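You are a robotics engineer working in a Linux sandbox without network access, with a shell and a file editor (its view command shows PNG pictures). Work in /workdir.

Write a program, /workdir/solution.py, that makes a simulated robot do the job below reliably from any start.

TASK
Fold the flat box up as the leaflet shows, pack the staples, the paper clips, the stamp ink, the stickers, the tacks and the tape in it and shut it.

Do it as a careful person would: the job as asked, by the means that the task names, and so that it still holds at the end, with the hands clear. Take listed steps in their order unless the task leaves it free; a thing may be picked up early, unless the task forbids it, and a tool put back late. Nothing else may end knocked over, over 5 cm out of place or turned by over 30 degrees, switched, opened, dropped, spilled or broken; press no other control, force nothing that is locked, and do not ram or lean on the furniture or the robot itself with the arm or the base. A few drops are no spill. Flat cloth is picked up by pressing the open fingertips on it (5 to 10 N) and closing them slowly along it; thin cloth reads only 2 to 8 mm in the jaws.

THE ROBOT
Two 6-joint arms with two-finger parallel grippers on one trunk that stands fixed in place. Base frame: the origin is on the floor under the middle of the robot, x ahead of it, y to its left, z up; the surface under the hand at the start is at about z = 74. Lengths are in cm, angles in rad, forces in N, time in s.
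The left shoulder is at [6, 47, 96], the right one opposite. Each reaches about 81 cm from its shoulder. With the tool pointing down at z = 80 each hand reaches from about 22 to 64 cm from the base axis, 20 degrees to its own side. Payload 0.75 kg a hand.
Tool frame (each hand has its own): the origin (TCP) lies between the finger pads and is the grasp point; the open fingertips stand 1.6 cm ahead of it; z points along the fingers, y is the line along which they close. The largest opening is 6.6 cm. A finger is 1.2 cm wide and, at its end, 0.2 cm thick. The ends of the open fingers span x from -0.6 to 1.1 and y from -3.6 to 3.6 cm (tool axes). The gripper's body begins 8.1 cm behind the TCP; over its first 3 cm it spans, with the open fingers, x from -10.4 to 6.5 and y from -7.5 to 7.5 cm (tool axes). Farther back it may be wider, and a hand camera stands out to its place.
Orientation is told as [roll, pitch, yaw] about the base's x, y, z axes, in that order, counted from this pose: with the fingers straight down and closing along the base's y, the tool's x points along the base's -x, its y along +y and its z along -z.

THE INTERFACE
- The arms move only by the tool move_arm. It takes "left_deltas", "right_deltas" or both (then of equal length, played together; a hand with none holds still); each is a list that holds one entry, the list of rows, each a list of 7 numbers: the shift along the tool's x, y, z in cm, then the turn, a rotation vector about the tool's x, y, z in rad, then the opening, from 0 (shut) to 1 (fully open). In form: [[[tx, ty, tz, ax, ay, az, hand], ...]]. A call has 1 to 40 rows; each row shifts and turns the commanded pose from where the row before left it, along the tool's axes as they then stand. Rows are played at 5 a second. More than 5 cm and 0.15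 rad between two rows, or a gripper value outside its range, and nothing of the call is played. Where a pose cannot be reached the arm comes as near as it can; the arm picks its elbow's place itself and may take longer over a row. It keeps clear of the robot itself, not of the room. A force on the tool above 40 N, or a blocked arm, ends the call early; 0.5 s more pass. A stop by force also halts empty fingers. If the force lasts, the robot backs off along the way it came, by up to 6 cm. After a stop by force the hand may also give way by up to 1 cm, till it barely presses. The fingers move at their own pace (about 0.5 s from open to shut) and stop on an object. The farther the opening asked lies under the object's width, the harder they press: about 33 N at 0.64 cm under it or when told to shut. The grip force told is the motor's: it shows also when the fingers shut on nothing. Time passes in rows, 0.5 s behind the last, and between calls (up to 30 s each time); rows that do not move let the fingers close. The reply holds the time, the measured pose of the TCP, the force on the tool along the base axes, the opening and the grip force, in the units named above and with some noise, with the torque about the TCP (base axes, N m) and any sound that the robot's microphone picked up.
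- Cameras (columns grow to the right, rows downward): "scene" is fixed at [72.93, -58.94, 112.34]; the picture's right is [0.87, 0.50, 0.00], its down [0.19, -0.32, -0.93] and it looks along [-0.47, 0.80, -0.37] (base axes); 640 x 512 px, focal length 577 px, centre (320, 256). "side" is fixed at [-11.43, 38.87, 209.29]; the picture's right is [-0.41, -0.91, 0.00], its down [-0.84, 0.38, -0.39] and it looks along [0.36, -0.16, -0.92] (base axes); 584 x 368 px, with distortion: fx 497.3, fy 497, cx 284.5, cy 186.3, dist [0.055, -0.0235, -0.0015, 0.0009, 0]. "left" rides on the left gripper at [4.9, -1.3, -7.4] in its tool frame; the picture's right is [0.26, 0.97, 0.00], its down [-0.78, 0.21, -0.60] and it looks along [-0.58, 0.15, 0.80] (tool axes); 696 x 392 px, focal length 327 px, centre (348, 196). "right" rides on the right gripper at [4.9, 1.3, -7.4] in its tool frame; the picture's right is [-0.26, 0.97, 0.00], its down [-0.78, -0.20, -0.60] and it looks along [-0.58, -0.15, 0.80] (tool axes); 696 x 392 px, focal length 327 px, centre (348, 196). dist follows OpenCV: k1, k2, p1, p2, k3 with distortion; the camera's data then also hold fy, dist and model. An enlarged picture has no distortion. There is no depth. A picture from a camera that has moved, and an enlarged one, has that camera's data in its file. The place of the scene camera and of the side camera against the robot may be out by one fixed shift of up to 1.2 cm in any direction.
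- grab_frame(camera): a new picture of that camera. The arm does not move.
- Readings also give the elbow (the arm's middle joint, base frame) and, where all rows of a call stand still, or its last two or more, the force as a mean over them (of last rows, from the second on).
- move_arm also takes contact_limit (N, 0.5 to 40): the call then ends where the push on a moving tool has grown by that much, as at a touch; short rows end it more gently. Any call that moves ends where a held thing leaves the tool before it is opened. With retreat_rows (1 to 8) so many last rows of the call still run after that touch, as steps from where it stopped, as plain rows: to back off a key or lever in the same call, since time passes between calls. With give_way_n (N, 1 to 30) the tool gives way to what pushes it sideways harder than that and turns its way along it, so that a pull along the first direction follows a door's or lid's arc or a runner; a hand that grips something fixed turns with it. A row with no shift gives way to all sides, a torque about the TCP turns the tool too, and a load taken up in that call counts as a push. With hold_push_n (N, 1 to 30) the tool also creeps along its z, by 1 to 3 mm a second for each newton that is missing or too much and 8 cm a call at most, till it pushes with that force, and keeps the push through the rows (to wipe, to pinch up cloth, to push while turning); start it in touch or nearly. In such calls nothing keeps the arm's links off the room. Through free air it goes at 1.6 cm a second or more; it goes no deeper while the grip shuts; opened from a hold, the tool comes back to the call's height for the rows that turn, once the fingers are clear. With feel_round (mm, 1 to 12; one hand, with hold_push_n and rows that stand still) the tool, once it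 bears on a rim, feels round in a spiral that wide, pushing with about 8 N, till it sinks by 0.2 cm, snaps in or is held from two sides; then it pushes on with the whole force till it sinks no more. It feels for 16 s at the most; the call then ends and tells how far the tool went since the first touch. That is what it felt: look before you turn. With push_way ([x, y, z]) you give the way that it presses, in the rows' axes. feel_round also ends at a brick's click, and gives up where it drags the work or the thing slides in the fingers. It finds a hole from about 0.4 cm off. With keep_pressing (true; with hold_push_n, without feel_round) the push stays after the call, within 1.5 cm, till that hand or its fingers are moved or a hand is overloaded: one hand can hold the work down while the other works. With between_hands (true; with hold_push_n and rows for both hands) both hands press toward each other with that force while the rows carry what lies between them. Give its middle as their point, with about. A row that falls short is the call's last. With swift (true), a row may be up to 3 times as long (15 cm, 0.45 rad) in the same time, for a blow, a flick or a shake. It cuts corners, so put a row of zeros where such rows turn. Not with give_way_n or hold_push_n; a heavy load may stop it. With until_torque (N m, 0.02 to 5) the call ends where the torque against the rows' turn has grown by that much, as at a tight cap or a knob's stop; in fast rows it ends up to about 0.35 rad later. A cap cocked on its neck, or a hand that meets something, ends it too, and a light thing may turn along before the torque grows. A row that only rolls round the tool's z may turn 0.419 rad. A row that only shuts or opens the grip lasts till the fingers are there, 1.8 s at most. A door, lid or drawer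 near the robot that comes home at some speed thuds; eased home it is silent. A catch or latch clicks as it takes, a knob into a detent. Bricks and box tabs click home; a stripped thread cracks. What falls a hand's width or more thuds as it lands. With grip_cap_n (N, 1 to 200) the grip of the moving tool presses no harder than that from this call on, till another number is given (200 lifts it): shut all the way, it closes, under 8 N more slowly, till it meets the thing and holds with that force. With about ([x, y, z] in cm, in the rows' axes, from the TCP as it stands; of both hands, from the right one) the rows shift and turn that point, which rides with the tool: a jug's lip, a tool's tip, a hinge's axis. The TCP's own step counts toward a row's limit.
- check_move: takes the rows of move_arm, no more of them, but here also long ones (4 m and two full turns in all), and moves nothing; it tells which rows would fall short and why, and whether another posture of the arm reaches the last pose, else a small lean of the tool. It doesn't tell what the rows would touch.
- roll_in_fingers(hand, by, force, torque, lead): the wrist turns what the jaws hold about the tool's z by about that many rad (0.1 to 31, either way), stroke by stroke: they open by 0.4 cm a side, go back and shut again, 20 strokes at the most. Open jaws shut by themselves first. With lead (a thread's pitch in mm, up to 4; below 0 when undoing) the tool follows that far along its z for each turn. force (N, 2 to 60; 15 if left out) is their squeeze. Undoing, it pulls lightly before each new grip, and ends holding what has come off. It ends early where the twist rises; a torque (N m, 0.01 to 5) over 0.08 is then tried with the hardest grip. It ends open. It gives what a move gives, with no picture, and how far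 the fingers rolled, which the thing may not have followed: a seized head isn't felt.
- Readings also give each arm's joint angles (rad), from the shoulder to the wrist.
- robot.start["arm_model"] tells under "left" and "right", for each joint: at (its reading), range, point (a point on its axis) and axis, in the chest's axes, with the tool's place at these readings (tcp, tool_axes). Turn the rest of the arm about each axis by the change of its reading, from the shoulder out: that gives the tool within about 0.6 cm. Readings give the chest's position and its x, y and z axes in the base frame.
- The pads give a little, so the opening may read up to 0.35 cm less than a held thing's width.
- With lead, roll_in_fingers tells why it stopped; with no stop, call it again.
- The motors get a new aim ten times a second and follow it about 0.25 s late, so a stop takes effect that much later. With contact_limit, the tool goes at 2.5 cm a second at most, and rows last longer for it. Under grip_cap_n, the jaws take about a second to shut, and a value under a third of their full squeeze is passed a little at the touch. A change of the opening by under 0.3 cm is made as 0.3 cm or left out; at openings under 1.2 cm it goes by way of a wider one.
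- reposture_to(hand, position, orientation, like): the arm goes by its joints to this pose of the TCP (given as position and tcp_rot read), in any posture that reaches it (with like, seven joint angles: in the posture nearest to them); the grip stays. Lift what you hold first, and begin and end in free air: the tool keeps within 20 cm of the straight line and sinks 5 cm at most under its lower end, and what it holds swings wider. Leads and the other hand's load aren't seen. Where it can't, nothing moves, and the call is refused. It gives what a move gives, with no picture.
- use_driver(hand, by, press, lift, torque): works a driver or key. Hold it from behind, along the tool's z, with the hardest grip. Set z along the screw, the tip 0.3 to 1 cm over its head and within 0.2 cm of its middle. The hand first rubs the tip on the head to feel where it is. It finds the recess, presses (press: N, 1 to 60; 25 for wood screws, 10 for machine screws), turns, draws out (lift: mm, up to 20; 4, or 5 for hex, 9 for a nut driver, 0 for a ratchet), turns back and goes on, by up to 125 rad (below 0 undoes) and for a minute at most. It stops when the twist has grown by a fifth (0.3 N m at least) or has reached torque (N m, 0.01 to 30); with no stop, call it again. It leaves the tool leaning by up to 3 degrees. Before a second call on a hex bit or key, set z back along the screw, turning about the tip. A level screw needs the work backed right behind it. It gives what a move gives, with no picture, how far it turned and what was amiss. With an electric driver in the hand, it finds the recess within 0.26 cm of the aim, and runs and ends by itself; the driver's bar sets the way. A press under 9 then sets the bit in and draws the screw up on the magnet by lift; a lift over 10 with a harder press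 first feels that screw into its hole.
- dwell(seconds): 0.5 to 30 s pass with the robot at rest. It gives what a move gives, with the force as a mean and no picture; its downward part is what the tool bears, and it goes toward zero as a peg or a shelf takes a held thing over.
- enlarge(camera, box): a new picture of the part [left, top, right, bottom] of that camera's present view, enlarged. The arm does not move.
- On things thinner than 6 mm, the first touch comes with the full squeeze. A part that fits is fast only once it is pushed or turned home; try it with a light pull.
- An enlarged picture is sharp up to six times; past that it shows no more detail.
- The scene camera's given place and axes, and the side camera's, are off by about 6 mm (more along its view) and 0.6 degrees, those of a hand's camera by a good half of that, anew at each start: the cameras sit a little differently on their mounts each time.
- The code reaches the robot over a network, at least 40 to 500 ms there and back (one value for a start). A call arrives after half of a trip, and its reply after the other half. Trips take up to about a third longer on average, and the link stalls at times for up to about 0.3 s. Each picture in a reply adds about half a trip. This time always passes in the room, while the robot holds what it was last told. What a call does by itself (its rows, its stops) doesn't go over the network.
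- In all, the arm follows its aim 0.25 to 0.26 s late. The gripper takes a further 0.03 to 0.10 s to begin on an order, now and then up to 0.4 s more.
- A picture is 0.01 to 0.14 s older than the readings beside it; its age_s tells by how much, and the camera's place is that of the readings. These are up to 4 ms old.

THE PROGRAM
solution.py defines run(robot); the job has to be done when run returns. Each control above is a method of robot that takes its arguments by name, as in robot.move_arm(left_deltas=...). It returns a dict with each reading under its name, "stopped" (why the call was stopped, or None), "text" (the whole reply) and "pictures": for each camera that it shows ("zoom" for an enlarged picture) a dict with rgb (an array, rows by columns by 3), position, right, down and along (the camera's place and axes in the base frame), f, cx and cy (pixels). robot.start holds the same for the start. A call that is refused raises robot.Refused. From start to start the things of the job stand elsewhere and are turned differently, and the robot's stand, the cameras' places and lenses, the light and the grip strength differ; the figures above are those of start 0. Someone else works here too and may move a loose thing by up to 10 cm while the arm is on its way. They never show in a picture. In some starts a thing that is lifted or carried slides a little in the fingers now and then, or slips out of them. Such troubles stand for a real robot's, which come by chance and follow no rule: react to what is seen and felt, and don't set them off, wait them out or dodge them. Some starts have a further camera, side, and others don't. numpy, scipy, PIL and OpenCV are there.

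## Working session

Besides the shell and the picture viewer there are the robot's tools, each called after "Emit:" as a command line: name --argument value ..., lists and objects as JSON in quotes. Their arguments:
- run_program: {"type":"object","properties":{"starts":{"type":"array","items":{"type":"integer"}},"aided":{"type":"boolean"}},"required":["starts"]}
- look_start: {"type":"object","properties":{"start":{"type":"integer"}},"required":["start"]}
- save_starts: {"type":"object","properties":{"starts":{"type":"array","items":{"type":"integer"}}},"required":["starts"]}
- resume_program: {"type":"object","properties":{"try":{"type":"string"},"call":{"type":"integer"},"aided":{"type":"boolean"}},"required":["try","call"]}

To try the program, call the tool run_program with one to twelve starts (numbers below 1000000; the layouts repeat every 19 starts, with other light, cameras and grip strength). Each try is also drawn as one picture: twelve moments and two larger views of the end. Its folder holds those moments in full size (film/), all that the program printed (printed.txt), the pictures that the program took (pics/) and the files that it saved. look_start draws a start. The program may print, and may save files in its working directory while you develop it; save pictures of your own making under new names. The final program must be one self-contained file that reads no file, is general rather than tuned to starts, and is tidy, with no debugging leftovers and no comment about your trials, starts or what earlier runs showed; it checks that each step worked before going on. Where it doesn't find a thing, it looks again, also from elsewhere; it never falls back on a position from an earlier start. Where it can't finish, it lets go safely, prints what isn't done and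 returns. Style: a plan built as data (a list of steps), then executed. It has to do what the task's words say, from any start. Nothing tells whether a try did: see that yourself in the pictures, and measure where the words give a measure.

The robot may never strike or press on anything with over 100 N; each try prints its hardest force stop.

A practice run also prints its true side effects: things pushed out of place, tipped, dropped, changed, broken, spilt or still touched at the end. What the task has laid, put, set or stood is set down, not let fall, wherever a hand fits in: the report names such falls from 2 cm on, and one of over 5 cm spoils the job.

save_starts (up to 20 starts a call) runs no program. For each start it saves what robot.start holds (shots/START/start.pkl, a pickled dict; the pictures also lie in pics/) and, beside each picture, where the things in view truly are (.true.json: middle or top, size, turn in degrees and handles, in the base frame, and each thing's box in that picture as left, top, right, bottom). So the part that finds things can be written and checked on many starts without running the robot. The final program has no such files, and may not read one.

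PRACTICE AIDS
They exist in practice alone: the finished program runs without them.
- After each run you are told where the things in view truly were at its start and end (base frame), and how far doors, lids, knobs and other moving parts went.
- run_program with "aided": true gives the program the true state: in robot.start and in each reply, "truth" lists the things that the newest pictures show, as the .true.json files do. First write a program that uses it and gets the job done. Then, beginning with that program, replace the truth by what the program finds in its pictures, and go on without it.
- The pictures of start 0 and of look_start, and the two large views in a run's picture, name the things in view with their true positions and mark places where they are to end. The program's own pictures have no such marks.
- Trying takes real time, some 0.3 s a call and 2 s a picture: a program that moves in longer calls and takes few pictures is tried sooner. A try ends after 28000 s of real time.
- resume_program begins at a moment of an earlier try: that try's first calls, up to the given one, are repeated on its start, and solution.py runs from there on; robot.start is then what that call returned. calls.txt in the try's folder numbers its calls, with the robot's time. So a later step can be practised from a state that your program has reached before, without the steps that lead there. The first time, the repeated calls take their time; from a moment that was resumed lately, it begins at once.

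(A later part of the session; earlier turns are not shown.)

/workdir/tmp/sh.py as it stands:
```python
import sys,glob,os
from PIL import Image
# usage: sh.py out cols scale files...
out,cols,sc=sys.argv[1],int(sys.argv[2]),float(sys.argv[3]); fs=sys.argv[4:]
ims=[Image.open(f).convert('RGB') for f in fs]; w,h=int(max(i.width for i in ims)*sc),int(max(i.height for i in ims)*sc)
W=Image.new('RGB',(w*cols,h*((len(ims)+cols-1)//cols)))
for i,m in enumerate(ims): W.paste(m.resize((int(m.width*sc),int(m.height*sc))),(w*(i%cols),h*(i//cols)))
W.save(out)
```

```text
truly, at the start (base frame, cm): flat box middle [37.1, 32.8, 74.1], turned -4.0 degrees; staples middle [42.0, -15.7, 75.3], turned 62.0 degrees; flat box inside top [37.2, 33.0, 74.3], turned -4.0 degrees; paper clips middle [46.6, -8.2, 75.4], turned 55.0 degrees; stamp ink middle [35.4, -11.7, 75.7], turned 61.0 degrees; stickers middle [40.0, -4.2, 75.3], turned 57.0 degrees; tacks middle [28.7, -7.6, 75.4], turned 64.0 degrees; tape middle [33.3, -0.1, 75.3], turned 56.0 degrees; flat box right side middle [49.9, 32.0, 74.1], turned to 0.0 degrees (shut 90.0, open 0.0); grey goods tray middle [37.7, -7.9, 74.6], turned 59.0 degrees; flat box leaflet middle [65.3, 31.0, 87.3], turned -90.0 degrees; flat box right back ear middle [50.7, 43.2, 74.1], turned to 0.0 degrees (shut 90.0, open 0.0); flat box back wall middle [37.9, 44.1, 74.1], turned to -0.0 degrees (shut 90.0, open 0.0); flat box right front ear middle [49.2, 20.7, 74.1], turned to -0.0 degrees (shut 90.0, open 0.0); flat box front wall middle [36.4, 21.5, 74.1], turned to -0.0 degrees (shut 90.0, open 0.0); flat box wall top middle [36.2, 18.5, 74.1], turned to -0.0 degrees (shut 90.0, open 0.0)
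truly, at the end (base frame, cm): flat box middle [37.1, 19.6, 74.1], turned 7.0 degrees; staples middle [43.1, 17.4, 75.2], turned 7.0 degrees; flat box inside top [37.1, 19.8, 74.3], turned 7.0 degrees; paper clips middle [32.6, 16.3, 75.3], turned -172.0 degrees; stamp ink middle [37.2, 22.9, 75.6], turned 8.0 degrees; stickers middle [42.7, 23.1, 75.2], turned 98.0 degrees; tacks middle [31.1, 21.8, 75.3], turned 7.0 degrees; tape middle [37.6, 17.2, 75.2], turned 3.0 degrees; flat box back wall middle [36.0, 28.3, 76.8], turned to 87.8 degrees (shut 90.0, open 0.0); flat box left back ear middle [28.9, 26.9, 76.8], turned to 89.5 degrees (shut 90.0, open 0.0); flat box right back ear middle [43.2, 28.8, 76.8], turned to 89.5 degrees (shut 90.0, open 0.0); flat box lid middle [37.0, 20.3, 79.1], turned to 94.5 degrees (shut 90.0, open 0.0); flat box left lid wing middle [27.7, 18.8, 77.1], turned to 96.2 degrees (shut 90.0, open 0.0); flat box left side middle [27.0, 18.3, 76.8], turned to 89.7 degrees (shut 90.0, open 0.0); flat box right lid wing middle [46.4, 21.2, 77.1], turned to 97.2 degrees (shut 90.0, open 0.0); flat box right side middle [47.2, 20.9, 76.8], turned to 89.7 degrees (shut 90.0, open 0.0)
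truly, parts that move: flat box right side turns from 90 (shut) to 0 (open) degrees: 0 at the start, 0 to 149 on the way, 89.7 at the end; flat box right back ear turns from 90 (shut) to 0 (open) degrees: 0 at the start, -36.9 to 160.9 on the way, 89.5 at the end; flat box back wall turns from 90 (shut) to 0 (open) degrees: -0 at the start, -0.7 to 90.6 on the way, 87.8 at the end; flat box right front ear turns from 90 (shut) to 0 (open) degrees: -0 at the start, -36.9 to 161.5 on the way, 89.6 at the end; flat box front wall turns from 90 (shut) to 0 (open) degrees: -0 at the start, -0.2 to 90.9 on the way, 89.5 at the end; flat box wall top turns from 90 (shut) to 0 (open) degrees: -0 at the start, -0.1 to 97.2 on the way, 80.4 at the end; flat box inner wall turns from 90 (shut) to 0 (open) degrees: -0 at the start, -0 to 110.2 on the way, 98.8 at the end; flat box left side turns from 90 (shut) to 0 (open) degrees: 0 at the start, 0 to 151.9 on the way, 89.7 at the end
Done at 70 s: find the flat box.
Done at 87 s: find the leaflet and the tray.
Done at 168 s: feel how high the box lies.
Done at 190 s: feel how far the table goes.
Done at 307 s: raise the right side.
Done at 484 s: raise the left side.
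Done at 523 s: turn in the left front ear.
Done at 560 s: turn in the left back ear.
Done at 648 s: turn in the right back ear.
Done at 712 s: turn in the right front ear.
Done at 761 s: raise the inner wall.
Done at 823 s: raise the front wall.
Done at 859 s: crease the top of the front wall.
Done at 966 s: roll the inner wall over the ears.
Done at 966 s: click the inner wall's tabs home.
Done at 1090 s: raise the left lid wing.
Done at 1251 s: raise the right lid wing.
Done at 1342 s: raise the lid flap.
Done at 1442 s: pack the staples.
Done at 1524 s: pack the paper clips.
Done at 1615 s: pack the stamp ink.
Done at 1658 s: pack the stickers.
Done at 1704 s: pack the tacks.
Done at 1746 s: pack the tape.
Done at 1754 s: raise the left lid wing.
Done at 1754 s: raise the right lid wing.
Done at 1830 s: stand the back wall up with the lid.
Done at 1920 s: shut the lid.
The box is folded, packed and shut.

start 207: the program ran to its end; ended at 2066 s after 1186 calls; force stops 5, the hardest at 44 N; side effects: none; picture: runs/131_start207/film.png
truly, at the start (base frame, cm): flat box middle [27.4, 29.0, 74.1], turned -6.0 degrees; staples middle [47.7, -10.3, 75.3], turned 97.0 degrees; flat box inside top [27.4, 29.2, 74.3], turned -6.0 degrees; paper clips middle [47.1, -1.5, 75.4], turned 90.0 degrees; stamp ink middle [39.9, -10.8, 75.7], turned 96.0 degrees; stickers middle [39.3, -2.1, 75.3], turned 92.0 degrees; tacks middle [32.1, -11.4, 75.4], turned 99.0 degrees; tape middle [31.5, -2.6, 75.3], turned 91.0 degrees; flat box leaflet middle [59.5, 31.0, 87.3], turned -93.0 degrees; flat box right side middle [40.1, 27.7, 74.1], turned to 0.0 degrees (shut 90.0, open 0.0); grey goods tray middle [39.6, -6.5, 74.6], turned 94.0 degrees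; flat box right front ear middle [38.9, 16.5, 74.1], turned to -0.0 degrees (shut 90.0, open 0.0); flat box right back ear middle [41.3, 38.9, 74.1], turned to 0.0 degrees (shut 90.0, open 0.0); flat box front wall middle [26.2, 17.8, 74.1], turned to -0.0 degrees (shut 90.0, open 0.0); flat box back wall middle [28.6, 40.3, 74.1], turned to -0.0 degrees (shut 90.0, open 0.0); flat box wall top middle [25.9, 14.8, 74.1], turned to -0.0 degrees (shut 90.0, open 0.0)
truly, at the end (base frame, cm): flat box middle [35.6, 18.3, 74.1], turned 11.0 degrees; staples middle [41.2, 16.6, 75.2], turned 11.0 degrees; paper clips middle [31.3, 14.7, 75.3], turned 11.0 degrees; stamp ink middle [35.0, 21.7, 75.6], turned 12.0 degrees; stickers middle [40.6, 22.1, 75.2], turned -169.0 degrees; tacks middle [29.8, 20.3, 75.3], turned 11.0 degrees; tape middle [36.0, 15.9, 75.2], turned -169.0 degrees; flat box back wall middle [33.9, 26.9, 76.8], turned to 87.7 degrees (shut 90.0, open 0.0); flat box right back ear middle [41.1, 27.8, 76.8], turned to 89.6 degrees (shut 90.0, open 0.0); flat box left back ear middle [26.9, 25.1, 76.8], turned to 89.5 degrees (shut 90.0, open 0.0); flat box lid middle [35.4, 19.0, 79.2], turned to 94.0 degrees (shut 90.0, open 0.0); flat box right lid wing middle [44.8, 20.5, 77.1], turned to 96.3 degrees (shut 90.0, open 0.0); flat box leaflet middle [59.5, 31.0, 87.3], turned -93.0 degrees; flat box left lid wing middle [26.3, 16.9, 77.1], turned to 98.0 degrees (shut 90.0, open 0.0); flat box right side middle [45.6, 20.2, 76.8], turned to 89.6 degrees (shut 90.0, open 0.0); flat box left side middle [25.6, 16.3, 76.8], turned to 89.7 degrees (shut 90.0, open 0.0)
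truly, parts that move: flat box right side turns from 90 (shut) to 0 (open) degrees: 0 at the start, 0 to 146.4 on the way, 89.6 at the end; flat box right front ear turns from 90 (shut) to 0 (open) degrees: -0 at the start, -27.9 to 159.3 on the way, 89.6 at the end; flat box right back ear turns from 90 (shut) to 0 (open) degrees: 0 at the start, -27.9 to 153.1 on the way, 89.6 at the end; flat box front wall turns from 90 (shut) to 0 (open) degrees: -0 at the start, -0.2 to 90.6 on the way, 89.5 at the end; flat box back wall turns from 90 (shut) to 0 (open) degrees: -0 at the start, -1 to 90.6 on the way, 87.7 at the end; flat box wall top turns from 90 (shut) to 0 (open) degrees: -0 at the start, -0.5 to 97.3 on the way, 81.2 at the end; flat box inner wall turns from 90 (shut) to 0 (open) degrees: -0 at the start, -0 to 110 on the way, 98 at the end; flat box left side turns from 90 (shut) to 0 (open) degrees: 0 at the start, 0 to 149 on the way, 89.7 at the end
Done at 63 s: find the flat box.
Done at 79 s: find the leaflet and the tray.
Done at 120 s: feel how high the box lies.
Done at 143 s: feel how far the table goes.
Done at 350 s: raise the right side.
Done at 526 s: raise the left side.
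Done at 575 s: turn in the left front ear.
Done at 646 s: turn in the left back ear.
Done at 706 s: turn in the right back ear.
Done at 738 s: turn in the right front ear.
Done at 855 s: raise the inner wall.
Done at 915 s: raise the front wall.
Done at 949 s: crease the top of the front wall.
Done at 1059 s: roll the inner wall over the ears.
Done at 1059 s: click the inner wall's tabs home.
Done at 1227 s: raise the left lid wing.
Done at 1382 s: raise the right lid wing.
Done at 1501 s: raise the lid flap.
Done at 1589 s: pack the staples.
Done at 1639 s: pack the paper clips.
Done at 1722 s: pack the stamp ink.
Done at 1775 s: pack the stickers.
Done at 1818 s: pack the tacks.
Done at 1862 s: pack the tape.
Done at 1868 s: raise the left lid wing.
Done at 1868 s: raise the right lid wing.
Done at 1962 s: stand the back wall up with the lid.
Done at 2062 s: shut the lid.
The box is folded, packed and shut.

start 208: the program ran to its end; ended at 1644 s after 1063 calls; force stops 0; side effects: none; picture: runs/131_start208/film.png
truly, at the start (base frame, cm): flat box middle [47.1, 18.3, 74.1], turned -6.0 degrees; staples middle [69.9, -18.8, 75.3], turned 125.0 degrees; flat box inside top [47.1, 18.5, 74.3], turned -6.0 degrees; paper clips middle [65.2, -11.4, 75.4], turned 118.0 degrees; stamp ink middle [63.4, -23.0, 75.7], turned 124.0 degrees; stickers middle [58.6, -15.6, 75.3], turned 120.0 degrees; tacks middle [56.8, -27.2, 75.4], turned 127.0 degrees; tape middle [52.1, -19.8, 75.3], turned 119.0 degrees; flat box left front ear middle [33.3, 8.4, 74.1], turned to -0.0 degrees (shut 90.0, open 0.0); flat box left side middle [34.4, 19.6, 74.1], turned to 0.0 degrees (shut 90.0, open 0.0); flat box front wall middle [46.0, 7.1, 74.1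], turned to -0.0 degrees (shut 90.0, open 0.0); flat box wall top middle [45.7, 4.1, 74.1], turned to -0.0 degrees (shut 90.0, open 0.0); flat box inner wall middle [45.4, 1.2, 74.1], turned to -0.0 degrees (shut 90.0, open 0.0); grey goods tray middle [61.0, -19.3, 74.6], turned 122.0 degrees; flat box left back ear middle [35.5, 30.8, 74.1], turned to 0.0 degrees (shut 90.0, open 0.0); flat box right front ear middle [58.8, 5.9, 74.1], turned to -0.0 degrees (shut 90.0, open 0.0)
truly, at the end (base frame, cm): flat box middle [41.6, 12.7, 74.1], turned -3.0 degrees; staples middle [47.1, 9.6, 75.2], turned 178.0 degrees; paper clips middle [35.8, 10.4, 75.3], turned 177.0 degrees; stamp ink middle [41.7, 16.1, 75.6], turned 177.0 degrees; stickers middle [47.7, 14.6, 75.2], turned 87.0 degrees; tacks middle [35.7, 16.1, 75.3], turned 177.0 degrees; tape middle [41.9, 10.6, 75.2], turned -4.0 degrees; flat box left back ear middle [34.8, 21.4, 76.8], turned to 89.5 degrees (shut 90.0, open 0.0); flat box back wall middle [42.0, 21.5, 76.8], turned to 87.7 degrees (shut 90.0, open 0.0); flat box left lid wing middle [32.2, 13.6, 77.1], turned to 95.2 degrees (shut 90.0, open 0.0); flat box lid middle [41.7, 13.4, 79.2], turned to 94.0 degrees (shut 90.0, open 0.0); flat box right back ear middle [49.2, 20.7, 76.8], turned to 89.7 degrees (shut 90.0, open 0.0); flat box left side middle [31.5, 13.2, 76.8], turned to 90.3 degrees (shut 90.0, open 0.0); flat box right lid wing middle [51.1, 12.7, 77.1], turned to 96.5 degrees (shut 90.0, open 0.0); flat box right side middle [51.8, 12.3, 76.8], turned to 89.6 degrees (shut 90.0, open 0.0); flat box wall top middle [41.3, 4.4, 79.5], turned to 81.5 degrees (shut 90.0, open 0.0)
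truly, parts that move: flat box left front ear turns from 90 (shut) to 0 (open) degrees: -0 at the start, -54.3 to 157.1 on the way, 89.6 at the end; flat box left side turns from 90 (shut) to 0 (open) degrees: 0 at the start, 0 to 155.5 on the way, 90.3 at the end; flat box front wall turns from 90 (shut) to 0 (open) degrees: -0 at the start, -0.2 to 91.2 on the way, 89.5 at the end; flat box wall top turns from 90 (shut) to 0 (open) degrees: -0 at the start, -0.1 to 97.2 on the way, 81.5 at the end; flat box inner wall turns from 90 (shut) to 0 (open) degrees: -0 at the start, -0 to 110.8 on the way, 97.6 at the end; flat box left back ear turns from 90 (shut) to 0 (open) degrees: 0 at the start, -54.5 to 157.5 on the way, 89.5 at the end; flat box right front ear turns from 90 (shut) to 0 (open) degrees: -0 at the start, -41.8 to 155.7 on the way, 89.6 at the end; flat box left lid wing turns from 90 (shut) to 0 (open) degrees: 0 at the start, 0 to 161.9 on the way, 95.2 at the end
Done at 57 s: find the flat box.
Done at 71 s: find the leaflet and the tray.
Done at 136 s: feel how high the box lies.
Done at 157 s: feel how far the table goes.
Done at 274 s: raise the right side.
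Done at 418 s: raise the left side.
Done at 451 s: turn in the left front ear.
Done at 483 s: turn in the left back ear.
Done at 521 s: turn in the right back ear.
Done at 560 s: turn in the right front ear.
Done at 599 s: raise the inner wall.
Done at 648 s: raise the front wall.
Done at 704 s: crease the top of the front wall.
Done at 777 s: roll the inner wall over the ears.
Done at 777 s: click the inner wall's tabs home.
Done at 870 s: raise the left lid wing.
Done at 959 s: raise the right lid wing.
Done at 1034 s: raise the lid flap.
Done at 1116 s: pack the staples.
Done at 1191 s: pack the paper clips.
Done at 1255 s: pack the stamp ink.
Done at 1323 s: pack the stickers.
Done at 1405 s: pack the tacks.
Done at 1489 s: pack the tape.
Done at 1495 s: raise the left lid wing.
Done at 1495 s: raise the right lid wing.
Done at 1576 s: stand the back wall up with the lid.
Done at 1641 s: shut the lid.
The box is folded, packed and shut.

start 209: the program ran to its end; ended at 1876 s after 1057 calls; force stops 1, the hardest at 43 N; side effects: none; picture: runs/131_start209/film.png
truly, at the start (base frame, cm): flat box middle [36.0, 30.8, 74.1], turned -7.0 degrees; staples middle [36.6, -4.2, 75.3], turned -112.0 degrees; flat box inside top [36.0, 30.9, 74.3], turned -7.0 degrees; paper clips middle [32.8, -12.1, 75.4], turned -119.0 degrees; stamp ink middle [43.6, -7.5, 75.7], turned -113.0 degrees; stickers middle [39.9, -15.5, 75.3], turned -117.0 degrees; tacks middle [50.7, -10.9, 75.4], turned -110.0 degrees; tape middle [46.9, -18.8, 75.3], turned -118.0 degrees; flat box inner wall middle [33.8, 13.7, 74.1], turned to -0.0 degrees (shut 90.0, open 0.0); flat box wall top middle [34.1, 16.6, 74.1], turned to -0.0 degrees (shut 90.0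, open 0.0); flat box front wall middle [34.5, 19.5, 74.1], turned to -0.0 degrees (shut 90.0, open 0.0); flat box right front ear middle [47.2, 18.0, 74.1], turned to -0.0 degrees (shut 90.0, open 0.0); flat box left front ear middle [21.8, 21.2, 74.1], turned to -0.0 degrees (shut 90.0, open 0.0); grey goods tray middle [41.7, -11.5, 74.6], turned -115.0 degrees; flat box right side middle [48.7, 29.1, 74.1], turned to 0.0 degrees (shut 90.0, open 0.0); flat box left side middle [23.2, 32.4, 74.1], turned to 0.0 degrees (shut 90.0, open 0.0)
truly, at the end (base frame, cm): flat box middle [32.1, 19.4, 74.1], turned -2.0 degrees; staples middle [37.1, 16.2, 75.2], turned -2.0 degrees; paper clips middle [26.7, 17.0, 75.3], turned 176.0 degrees; stamp ink middle [32.4, 22.8, 75.6], turned -3.0 degrees; stickers middle [38.0, 21.7, 75.2], turned -90.0 degrees; tacks middle [26.2, 22.6, 75.3], turned -2.0 degrees; tape middle [31.7, 17.1, 75.2], turned -111.0 degrees; flat box back wall middle [32.5, 28.1, 76.8], turned to 87.8 degrees (shut 90.0, open 0.0); flat box left back ear middle [25.2, 28.0, 76.8], turned to 89.5 degrees (shut 90.0, open 0.0); flat box right back ear middle [39.7, 27.4, 76.8], turned to 89.5 degrees (shut 90.0, open 0.0); flat box lid middle [32.1, 20.1, 79.1], turned to 94.5 degrees (shut 90.0, open 0.0); flat box left lid wing middle [22.6, 20.2, 77.0], turned to 94.2 degrees (shut 90.0, open 0.0); flat box left side middle [22.0, 19.8, 76.8], turned to 90.0 degrees (shut 90.0, open 0.0); flat box right lid wing middle [41.5, 19.4, 77.1], turned to 97.6 degrees (shut 90.0, open 0.0); flat box right side middle [42.3, 19.0, 76.8], turned to 89.7 degrees (shut 90.0, open 0.0); grey goods tray middle [41.7, -11.5, 74.6], turned -115.0 degrees
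truly, parts that move: flat box inner wall turns from 90 (shut) to 0 (open) degrees: -0 at the start, -0 to 109.3 on the way, 96.9 at the end; flat box wall top turns from 90 (shut) to 0 (open) degrees: -0 at the start, -0.1 to 103.5 on the way, 82.2 at the end; flat box front wall turns from 90 (shut) to 0 (open) degrees: -0 at the start, -0.2 to 90.7 on the way, 89.5 at the end; flat box right front ear turns from 90 (shut) to 0 (open) degrees: -0 at the start, -72.3 to 156.9 on the way, 89.6 at the end; flat box left front ear turns from 90 (shut) to 0 (open) degrees: -0 at the start, -78.9 to 158.7 on the way, 89.6 at the end; flat box right side turns from 90 (shut) to 0 (open) degrees: 0 at the start, 0 to 159.1 on the way, 89.7 at the end; flat box left side turns from 90 (shut) to 0 (open) degrees: 0 at the start, 0 to 161.9 on the way, 90 at the end; flat box left back ear turns from 90 (shut) to 0 (open) degrees: 0 at the start, -78.9 to 155.1 on the way, 89.5 at the end
Done at 65 s: find the flat box.
Done at 81 s: find the leaflet and the tray.
Done at 155 s: feel how high the box lies.
Done at 178 s: feel how far the table goes.
Done at 291 s: raise the right side.
Done at 431 s: raise the left side.
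Done at 469 s: turn in the left front ear.
Done at 507 s: turn in the left back ear.
Done at 547 s: turn in the right back ear.
Done at 584 s: turn in the right front ear.
Done at 631 s: raise the inner wall.
Done at 689 s: raise the front wall.
Done at 718 s: crease the top of the front wall.
Done at 818 s: roll the inner wall over the ears.
Done at 818 s: click the inner wall's tabs home.
Done at 935 s: raise the left lid wing.
Done at 1050 s: raise the right lid wing.
Done at 1131 s: raise the lid flap.
Done at 1184 s: pack the staples.
Done at 1263 s: pack the paper clips.
Done at 1345 s: pack the stamp ink.
Done at 1419 s: pack the stickers.
Done at 1501 s: pack the tacks.
Done at 1577 s: pack the tape.
Done at 1583 s: raise the left lid wing.
Done at 1583 s: raise the right lid wing.
Done at 1652 s: stand the back wall up with the lid.
Trying to shut the lid: the left hand was stopped on its way.
Trying to shut the lid: the box is not seen clearly.
Trying to shut the lid: the box is not seen clearly.
Done at 1873 s: shut the lid.
The box is folded, packed and shut.

start 210: the program ran to its end; ended at 1748 s after 915 calls; force stops 0; side effects: none; picture: runs/131_start210/film.png
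truly, at the start (base frame, cm): flat box middle [38.9, 33.9, 74.1], turned -13.0 degrees; staples middle [49.3, -0.5, 75.3], turned 167.0 degrees; flat box inside top [39.0, 34.1, 74.3], turned -13.0 degrees; paper clips middle [40.8, 1.9, 75.4], turned 160.0 degrees; stamp ink middle [47.1, -8.0, 75.7], turned 166.0 degrees; stickers middle [38.6, -5.5, 75.3], turned 162.0 degrees; tacks middle [44.9, -15.5, 75.4], turned 169.0 degrees; tape middle [36.4, -13.0, 75.3], turned 161.0 degrees; flat box front wall middle [36.5, 22.9, 74.1], turned to -0.0 degrees (shut 90.0, open 0.0); grey goods tray middle [42.9, -6.8, 74.6], turned 164.0 degrees; flat box wall top middle [35.8, 20.0, 74.1], turned to -0.0 degrees (shut 90.0, open 0.0); flat box right side middle [51.4, 31.2, 74.1], turned to 0.0 degrees (shut 90.0, open 0.0); flat box right front ear middle [49.0, 20.2, 74.1], turned to -0.0 degrees (shut 90.0, open 0.0); flat box inner wall middle [35.2, 17.1, 74.1], turned to -0.0 degrees (shut 90.0, open 0.0); flat box back wall middle [41.4, 45.0, 74.1], turned to -0.0 degrees (shut 90.0, open 0.0); flat box left side middle [26.4, 36.7, 74.1], turned to 0.0 degrees (shut 90.0, open 0.0)
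truly, at the end (base frame, cm): flat box middle [37.3, 19.1, 74.1], turned 3.0 degrees; staples middle [43.0, 16.4, 75.2], turned -177.0 degrees; paper clips middle [31.7, 16.1, 75.3], turned -176.0 degrees; stamp ink middle [37.0, 22.5, 75.6], turned -176.0 degrees; stickers middle [42.7, 22.3, 75.2], turned -175.0 degrees; tacks middle [30.9, 21.8, 75.3], turned -177.0 degrees; tape middle [37.7, 17.1, 75.2], turned 159.0 degrees; flat box left back ear middle [29.6, 27.0, 76.8], turned to 89.5 degrees (shut 90.0, open 0.0); flat box back wall middle [36.8, 27.9, 76.8], turned to 87.8 degrees (shut 90.0, open 0.0); flat box right back ear middle [44.0, 27.9, 76.8], turned to 89.6 degrees (shut 90.0, open 0.0); flat box lid middle [37.3, 19.8, 79.1], turned to 94.5 degrees (shut 90.0, open 0.0); flat box left lid wing middle [27.8, 19.0, 77.1], turned to 96.0 degrees (shut 90.0, open 0.0); flat box left side middle [27.2, 18.5, 76.8], turned to 90.0 degrees (shut 90.0, open 0.0); flat box right lid wing middle [46.8, 20.1, 77.0], turned to 94.2 degrees (shut 90.0, open 0.0); flat box right side middle [47.4, 19.7, 76.8], turned to 89.7 degrees (shut 90.0, open 0.0); flat box wall top middle [37.8, 10.8, 79.5], turned to 80.5 degrees (shut 90.0, open 0.0)
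truly, parts that move: flat box front wall turns from 90 (shut) to 0 (open) degrees: -0 at the start, -0.2 to 90.6 on the way, 89.5 at the end; flat box wall top turns from 90 (shut) to 0 (open) degrees: -0 at the start, -0 to 98 on the way, 80.5 at the end; flat box right side turns from 90 (shut) to 0 (open) degrees: 0 at the start, 0 to 147.3 on the way, 89.7 at the end; flat box right front ear turns from 90 (shut) to 0 (open) degrees: -0 at the start, -29.4 to 154.3 on the way, 89.6 at the end; flat box inner wall turns from 90 (shut) to 0 (open) degrees: -0 at the start, -0 to 109.7 on the way, 98.6 at the end; flat box back wall turns from 90 (shut) to 0 (open) degrees: -0 at the start, -1 to 90.5 on the way, 87.8 at the end; flat box left side turns from 90 (shut) to 0 (open) degrees: 0 at the start, 0 to 150.4 on the way, 90 at the end; flat box left front ear turns from 90 (shut) to 0 (open) degrees: -0 at the start, -42.7 to 158 on the way, 89.6 at the end
Done at 70 s: find the flat box.
Done at 89 s: find the leaflet and the tray.
Done at 159 s: feel how high the box lies.
Done at 186 s: feel how far the table goes.
Done at 301 s: raise the right side.
Done at 440 s: raise the left side.
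Done at 478 s: turn in the left front ear.
Done at 515 s: turn in the left back ear.
Done at 557 s: turn in the right back ear.
Done at 597 s: turn in the right front ear.
Done at 638 s: raise the inner wall.
Done at 700 s: raise the front wall.
Done at 733 s: crease the top of the front wall.
Done at 843 s: roll the inner wall over the ears.
Done at 843 s: click the inner wall's tabs home.
Done at 969 s: raise the left lid wing.
Done at 1087 s: raise the right lid wing.
Done at 1167 s: raise the lid flap.
Done at 1249 s: pack the staples.
Done at 1289 s: pack the paper clips.
Done at 1367 s: pack the stamp ink.
Done at 1407 s: pack the stickers.
Done at 1491 s: pack the tacks.
Done at 1571 s: pack the tape.
Done at 1577 s: raise the left lid wing.
Done at 1577 s: raise the right lid wing.
Done at 1650 s: stand the back wall up with the lid.
Done at 1744 s: shut the lid.
The box is folded, packed and shut.
```

```bash
cd /workdir && cp solution.py solution_131.py && ls runs/131_start200/film | tail -5 && python3 - <<'E'
from PIL import Image
print(Image.open('runs/131_start200/film.png').size)
E
for s in 108 200 201 202 203 204 205 206 207 208 209 210; do ls runs/131_start$s/pics/*left.png | sort -t/ -k4 -n | tail -1; done > tmp/l.txt; python3 tmp/sh.py tmp/o.png 3 0.66 $(cat tmp/l.txt)
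```

```text
07_753s.png
08_931s.png
09_1151s.png
10_1418s.png
11_1662s.png
(1280, 1000)
```

View /workdir/runs/131_start205/film.png

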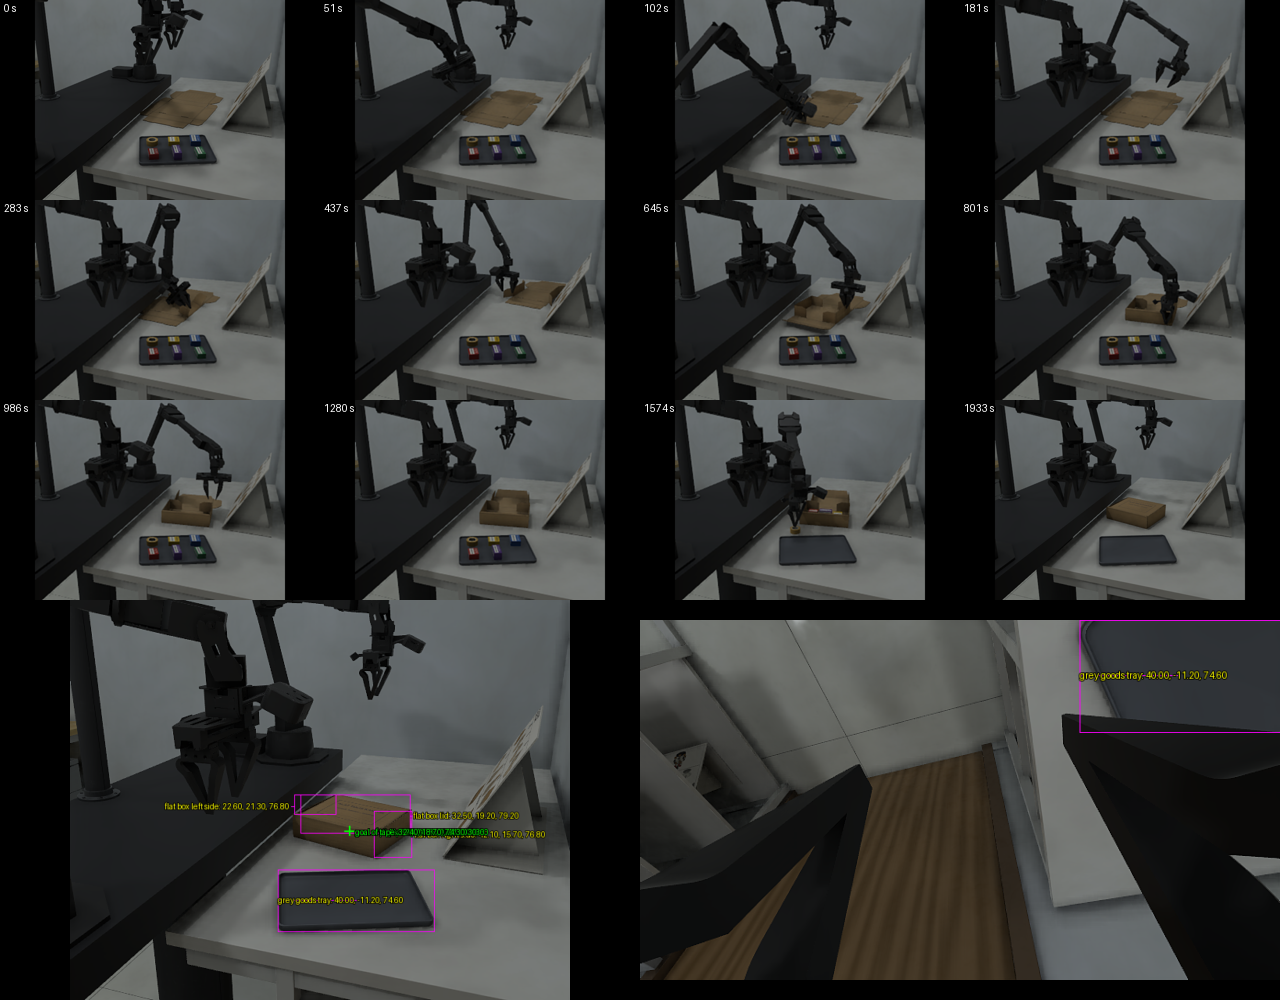

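View /workdir/tmp/o.png

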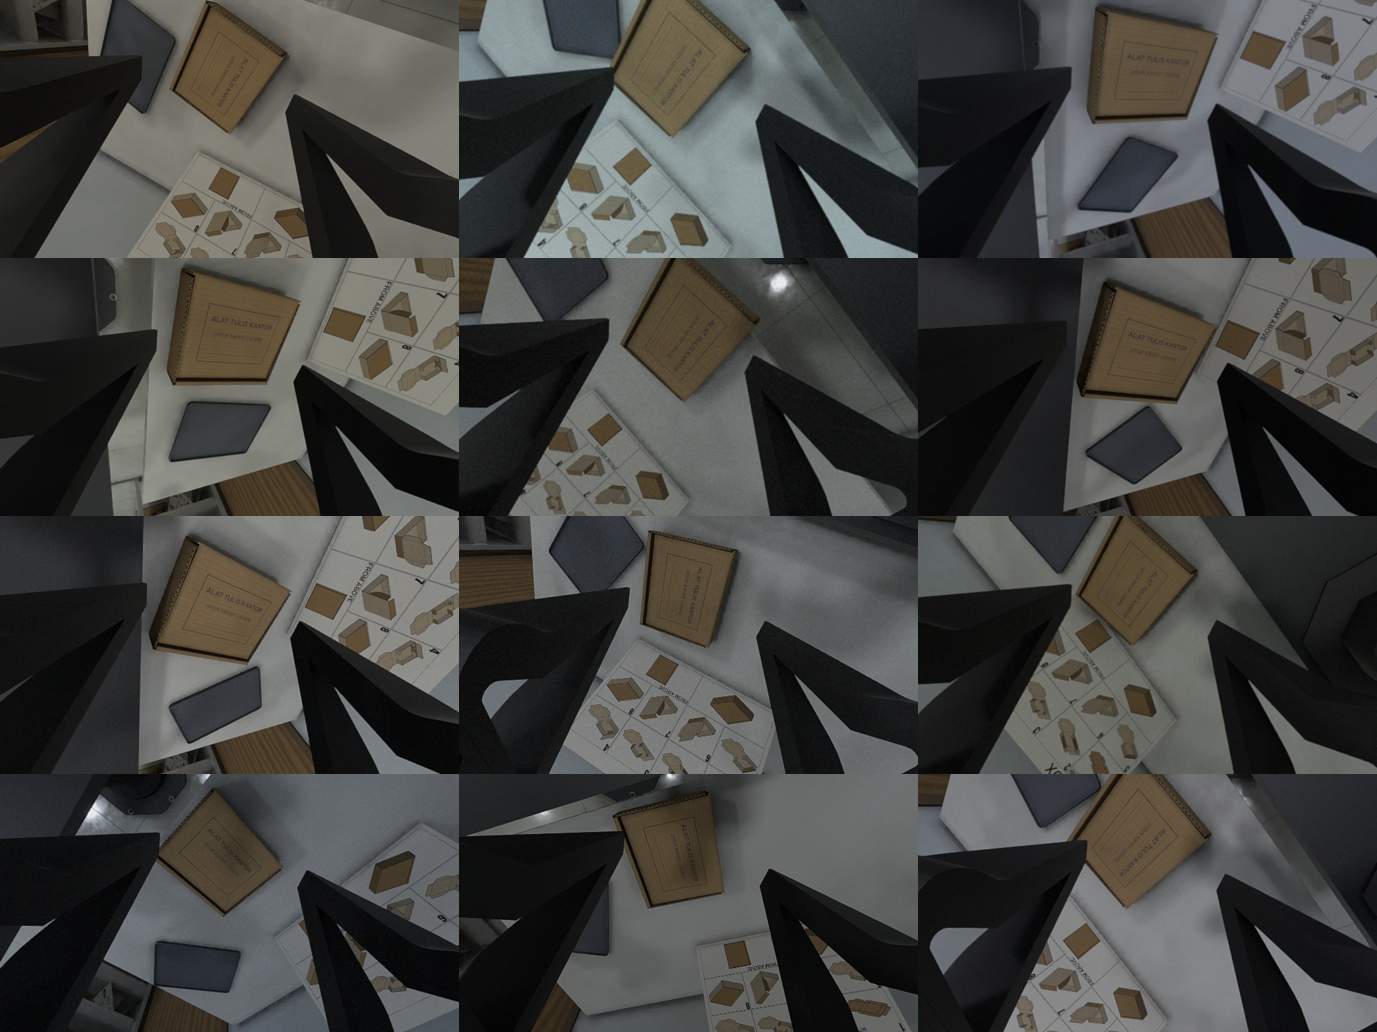

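```bash
cd /workdir && python3 - <<'E'
for run,t0 in (('131_start205',1678),('131_start209',1652),('131_start210',1650),('130_start111',None)):
    C=[l.split() for l in open(f'runs/{run}/calls.txt') if l[:1].isdigit()]
    if t0 is None: t0=float(C[999][1])
    i=[k for k,c in enumerate(C) if float(c[1])>t0+0.5][0]
    print(run,' '.join(f"{c[0]}:{float(c[1])-float(p[1]):.1f}{c[3][0] if c[3][0]!='m' else ''}" for p,c in zip(C[i-1:i+60],C[i:i+61])))
E
sed -n '/^#9[0-9][0-9] /,/TROUBLE the left hand was/p' runs/130_start111/log.txt | tail -14 | cut -c1-250
```

```text
131_start205 947:5.2 948:3.8 949:1.3 950:1.0 951:1.0 952:1.0 953:1.1 954:3.8 955:4.3 956:2.4 957:1.0 958:1.1 959:3.6 960:1.2 961:1.0 962:1.0 963:1.9 964:1.0 965:1.0 966:1.1 967:2.2 968:1.2 969:1.4 970:1.3 971:1.4 972:1.2 973:1.6 974:1.3 975:1.6 976:1.6 977:1.6 978:1.5 979:2.1 980:2.4 981:2.2 982:1.0r 983:1.1 984:1.4 985:0.5g 986:2.7g 987:2.9g 988:3.5g 989:4.2g 990:1.8g 991:6.0 992:1.4 993:1.3 994:1.0 995:1.4 996:0.6g 997:1.7g 998:2.2g 999:3.2g 1000:1.5g 1001:1.7g 1002:2.4 1003:1.4 1004:1.3 1005:1.0 1006:1.5 1007:0.5g
131_start209 935:5.2 936:3.7 937:1.2 938:1.0 939:1.1 940:1.0 941:1.1 942:3.6 943:3.9 944:2.5 945:1.1 946:1.0 947:1.0 948:3.7 949:1.2 950:1.0 951:1.0 952:1.8 953:1.0 954:1.3 955:1.0 956:2.2 957:1.2 958:1.2 959:1.2 960:1.4 961:1.2 962:1.4 963:1.2 964:1.5 965:1.4 966:1.2 967:1.2 968:1.4 969:2.0 970:2.2 971:2.2 972:1.1r 973:1.0 974:1.5 975:0.5g 976:2.7g 977:3.2g 978:1.5g 979:1.6g 980:1.9g 981:2.5 982:1.4 983:1.2 984:1.1 985:1.4 986:0.6g 987:1.9g 988:2.6g 989:2.4g 990:2.7g 991:2.5g 992:3.2 993:1.4 994:1.3 995:1.0
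131_start210 866:0.4g 867:5.4 868:4.0 869:1.3 870:1.2 871:1.5 872:1.1 873:1.1 874:4.0 875:3.9 876:2.5 877:1.2 878:1.1 879:1.1 880:3.8 881:1.4 882:1.1 883:1.2 884:2.0 885:1.1 886:1.3 887:1.1 888:2.3 889:1.4 890:1.3 891:1.2 892:1.5 893:1.4 894:1.5 895:1.3 896:1.2 897:1.3 898:1.1 899:1.5 900:1.5 901:1.3 902:1.1 903:1.2 904:3.9d 905:3.9 906:1.1 907:3.8 908:3.9d 909:3.0 910:3.2 911:2.7 912:0.5g 913:2.9 914:0.5g 915:3.1
130_start111 1001:2.7 1002:0.4g 1003:2.2 1004:0.4g 1005:5.5 1006:3.9 1007:1.3 1008:1.1 1009:1.1 1010:1.0 1011:1.2 1012:4.0 1013:4.3 1014:2.6 1015:1.2 1016:1.1 1017:3.7 1018:1.3 1019:1.2 1020:1.1 1021:1.9 1022:1.1 1023:1.1 1024:1.2 1025:2.3 1026:1.3 1027:1.3 1028:1.3 1029:1.7 1030:1.3 1031:1.9 1032:1.3 1033:1.4 1034:1.5 1035:1.3 1036:1.5 1037:2.1 1038:2.3 1039:2.4 1040:1.1r 1041:1.2 1042:1.5 1043:0.7g 1044:2.4g 1045:3.4g 1046:4.3g 1047:5.3g 1048:2.4g 1049:3.2 1050:1.6 1051:1.3 1052:1.1 1053:1.5 1054:0.7g 1055:2.3g 1056:3.0g 1057:3.7g 1058:5.0g 1059:6.3g 1060:7.3 1061:1.5
#931 pack tape/0 34.0,37.6,-11 good=[33.5  0.2 74.4] 32  e=[0.3 0.3] -24 [ 0.95S ] [ 0.95S ] 
#951 pack tape/1 34.0,37.6,-11 good=[33.5 35.7 74.3] 34  e=[0.2 0.3] 21  @951 ..
#955 left lid wing/0 34.1,37.4,-11 LW=93(96)  @955 
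#955 right lid wing/0 34.1,37.4,-11 RW=88(91)  @955 
#955 stand back wall/0 34.1,37.4,-11 BW=0(0) LID=0(-0) 
  slide [ 34.08  37.42 -10.88] -> [36.83 19.42  9.12] margin -inf -> 2.5
..
#968 stand back wall/0 36.9,19.5,9 err=0.3,-0.1,0.1 BW=0(0) LID=0(-0) 
   lifted 20.5,16.3 F=1,-1 o=3.5  LS=91 RW=91 FLAP=52 ...
#1000 stand back wall/1 37.2,19.1,10 err=0.3,-0.0,0.3 BW=38(41) LID=19(14)  @1000 ..
#1004 shut lid/0 37.1,19.1,10 err=0.3,0.0,0.3 BW=38(41) LID=18(14) 
   over 5.4,6.5 F=9,6 o=6.6 db=0.4,-0.7,0 BW=90 LID=62 
   ready -9.2,11.8 F=-1,0 o=0.0  LID=65 <<#1034 stopped in row 3 (left hand): the force on the tool passed its limit at 42 N >> 
  !! TROUBLE the left hand was stopped on its way
```

```bash
cd /workdir && cmp solution.py solution_131.py && echo same && wc solution.py && head -50 solution.py && grep -nE "open\(|np\.load|pickle|imwrite|imread|truth" solution.py
```

```text
same
  2390  14483 114377 solution.py
"""Folds the flat mailer box up, packs the six goods in it and shuts it.

The plan (make_plan) is a list of steps. Each step is looked at, tried, and looked at again until it is seen to be done.
Lengths are in cm and forces in N; joint angles are in rad, all other angles in degrees.
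"""

import re
from contextlib import suppress
from itertools import product

import cv2
import numpy as np
from scipy.ndimage import grey_erosion
from scipy.optimize import least_squares
from scipy.spatial import ConvexHull
from scipy.spatial.transform import Rotation

# ---------------------------------------------------------------- geometry

X, Y, Z = np.eye(3)
DOWN = np.diag([-1.0, 1.0, -1.0])


def cos(degrees):
    return np.cos(np.radians(degrees))


def sin(degrees):
    return np.sin(np.radians(degrees))


def unit(v):
    v = np.asarray(v, float)
    return v / np.linalg.norm(v)


def spin(vector):
    """Rotation matrix of a rotation vector."""
    x, y, z = vector
    angle = (x * x + y * y + z * z) ** 0.5
    if angle < 1e-9:
        return np.eye(3)
    k = np.array([[0, -z, y], [z, 0, -x], [-y, x, 0]]) / angle
    return np.eye(3) + np.sin(angle) * k + (1 - np.cos(angle)) * k @ k


def rot(axis, degrees):
    return spin(unit(axis) * np.radians(degrees))
```

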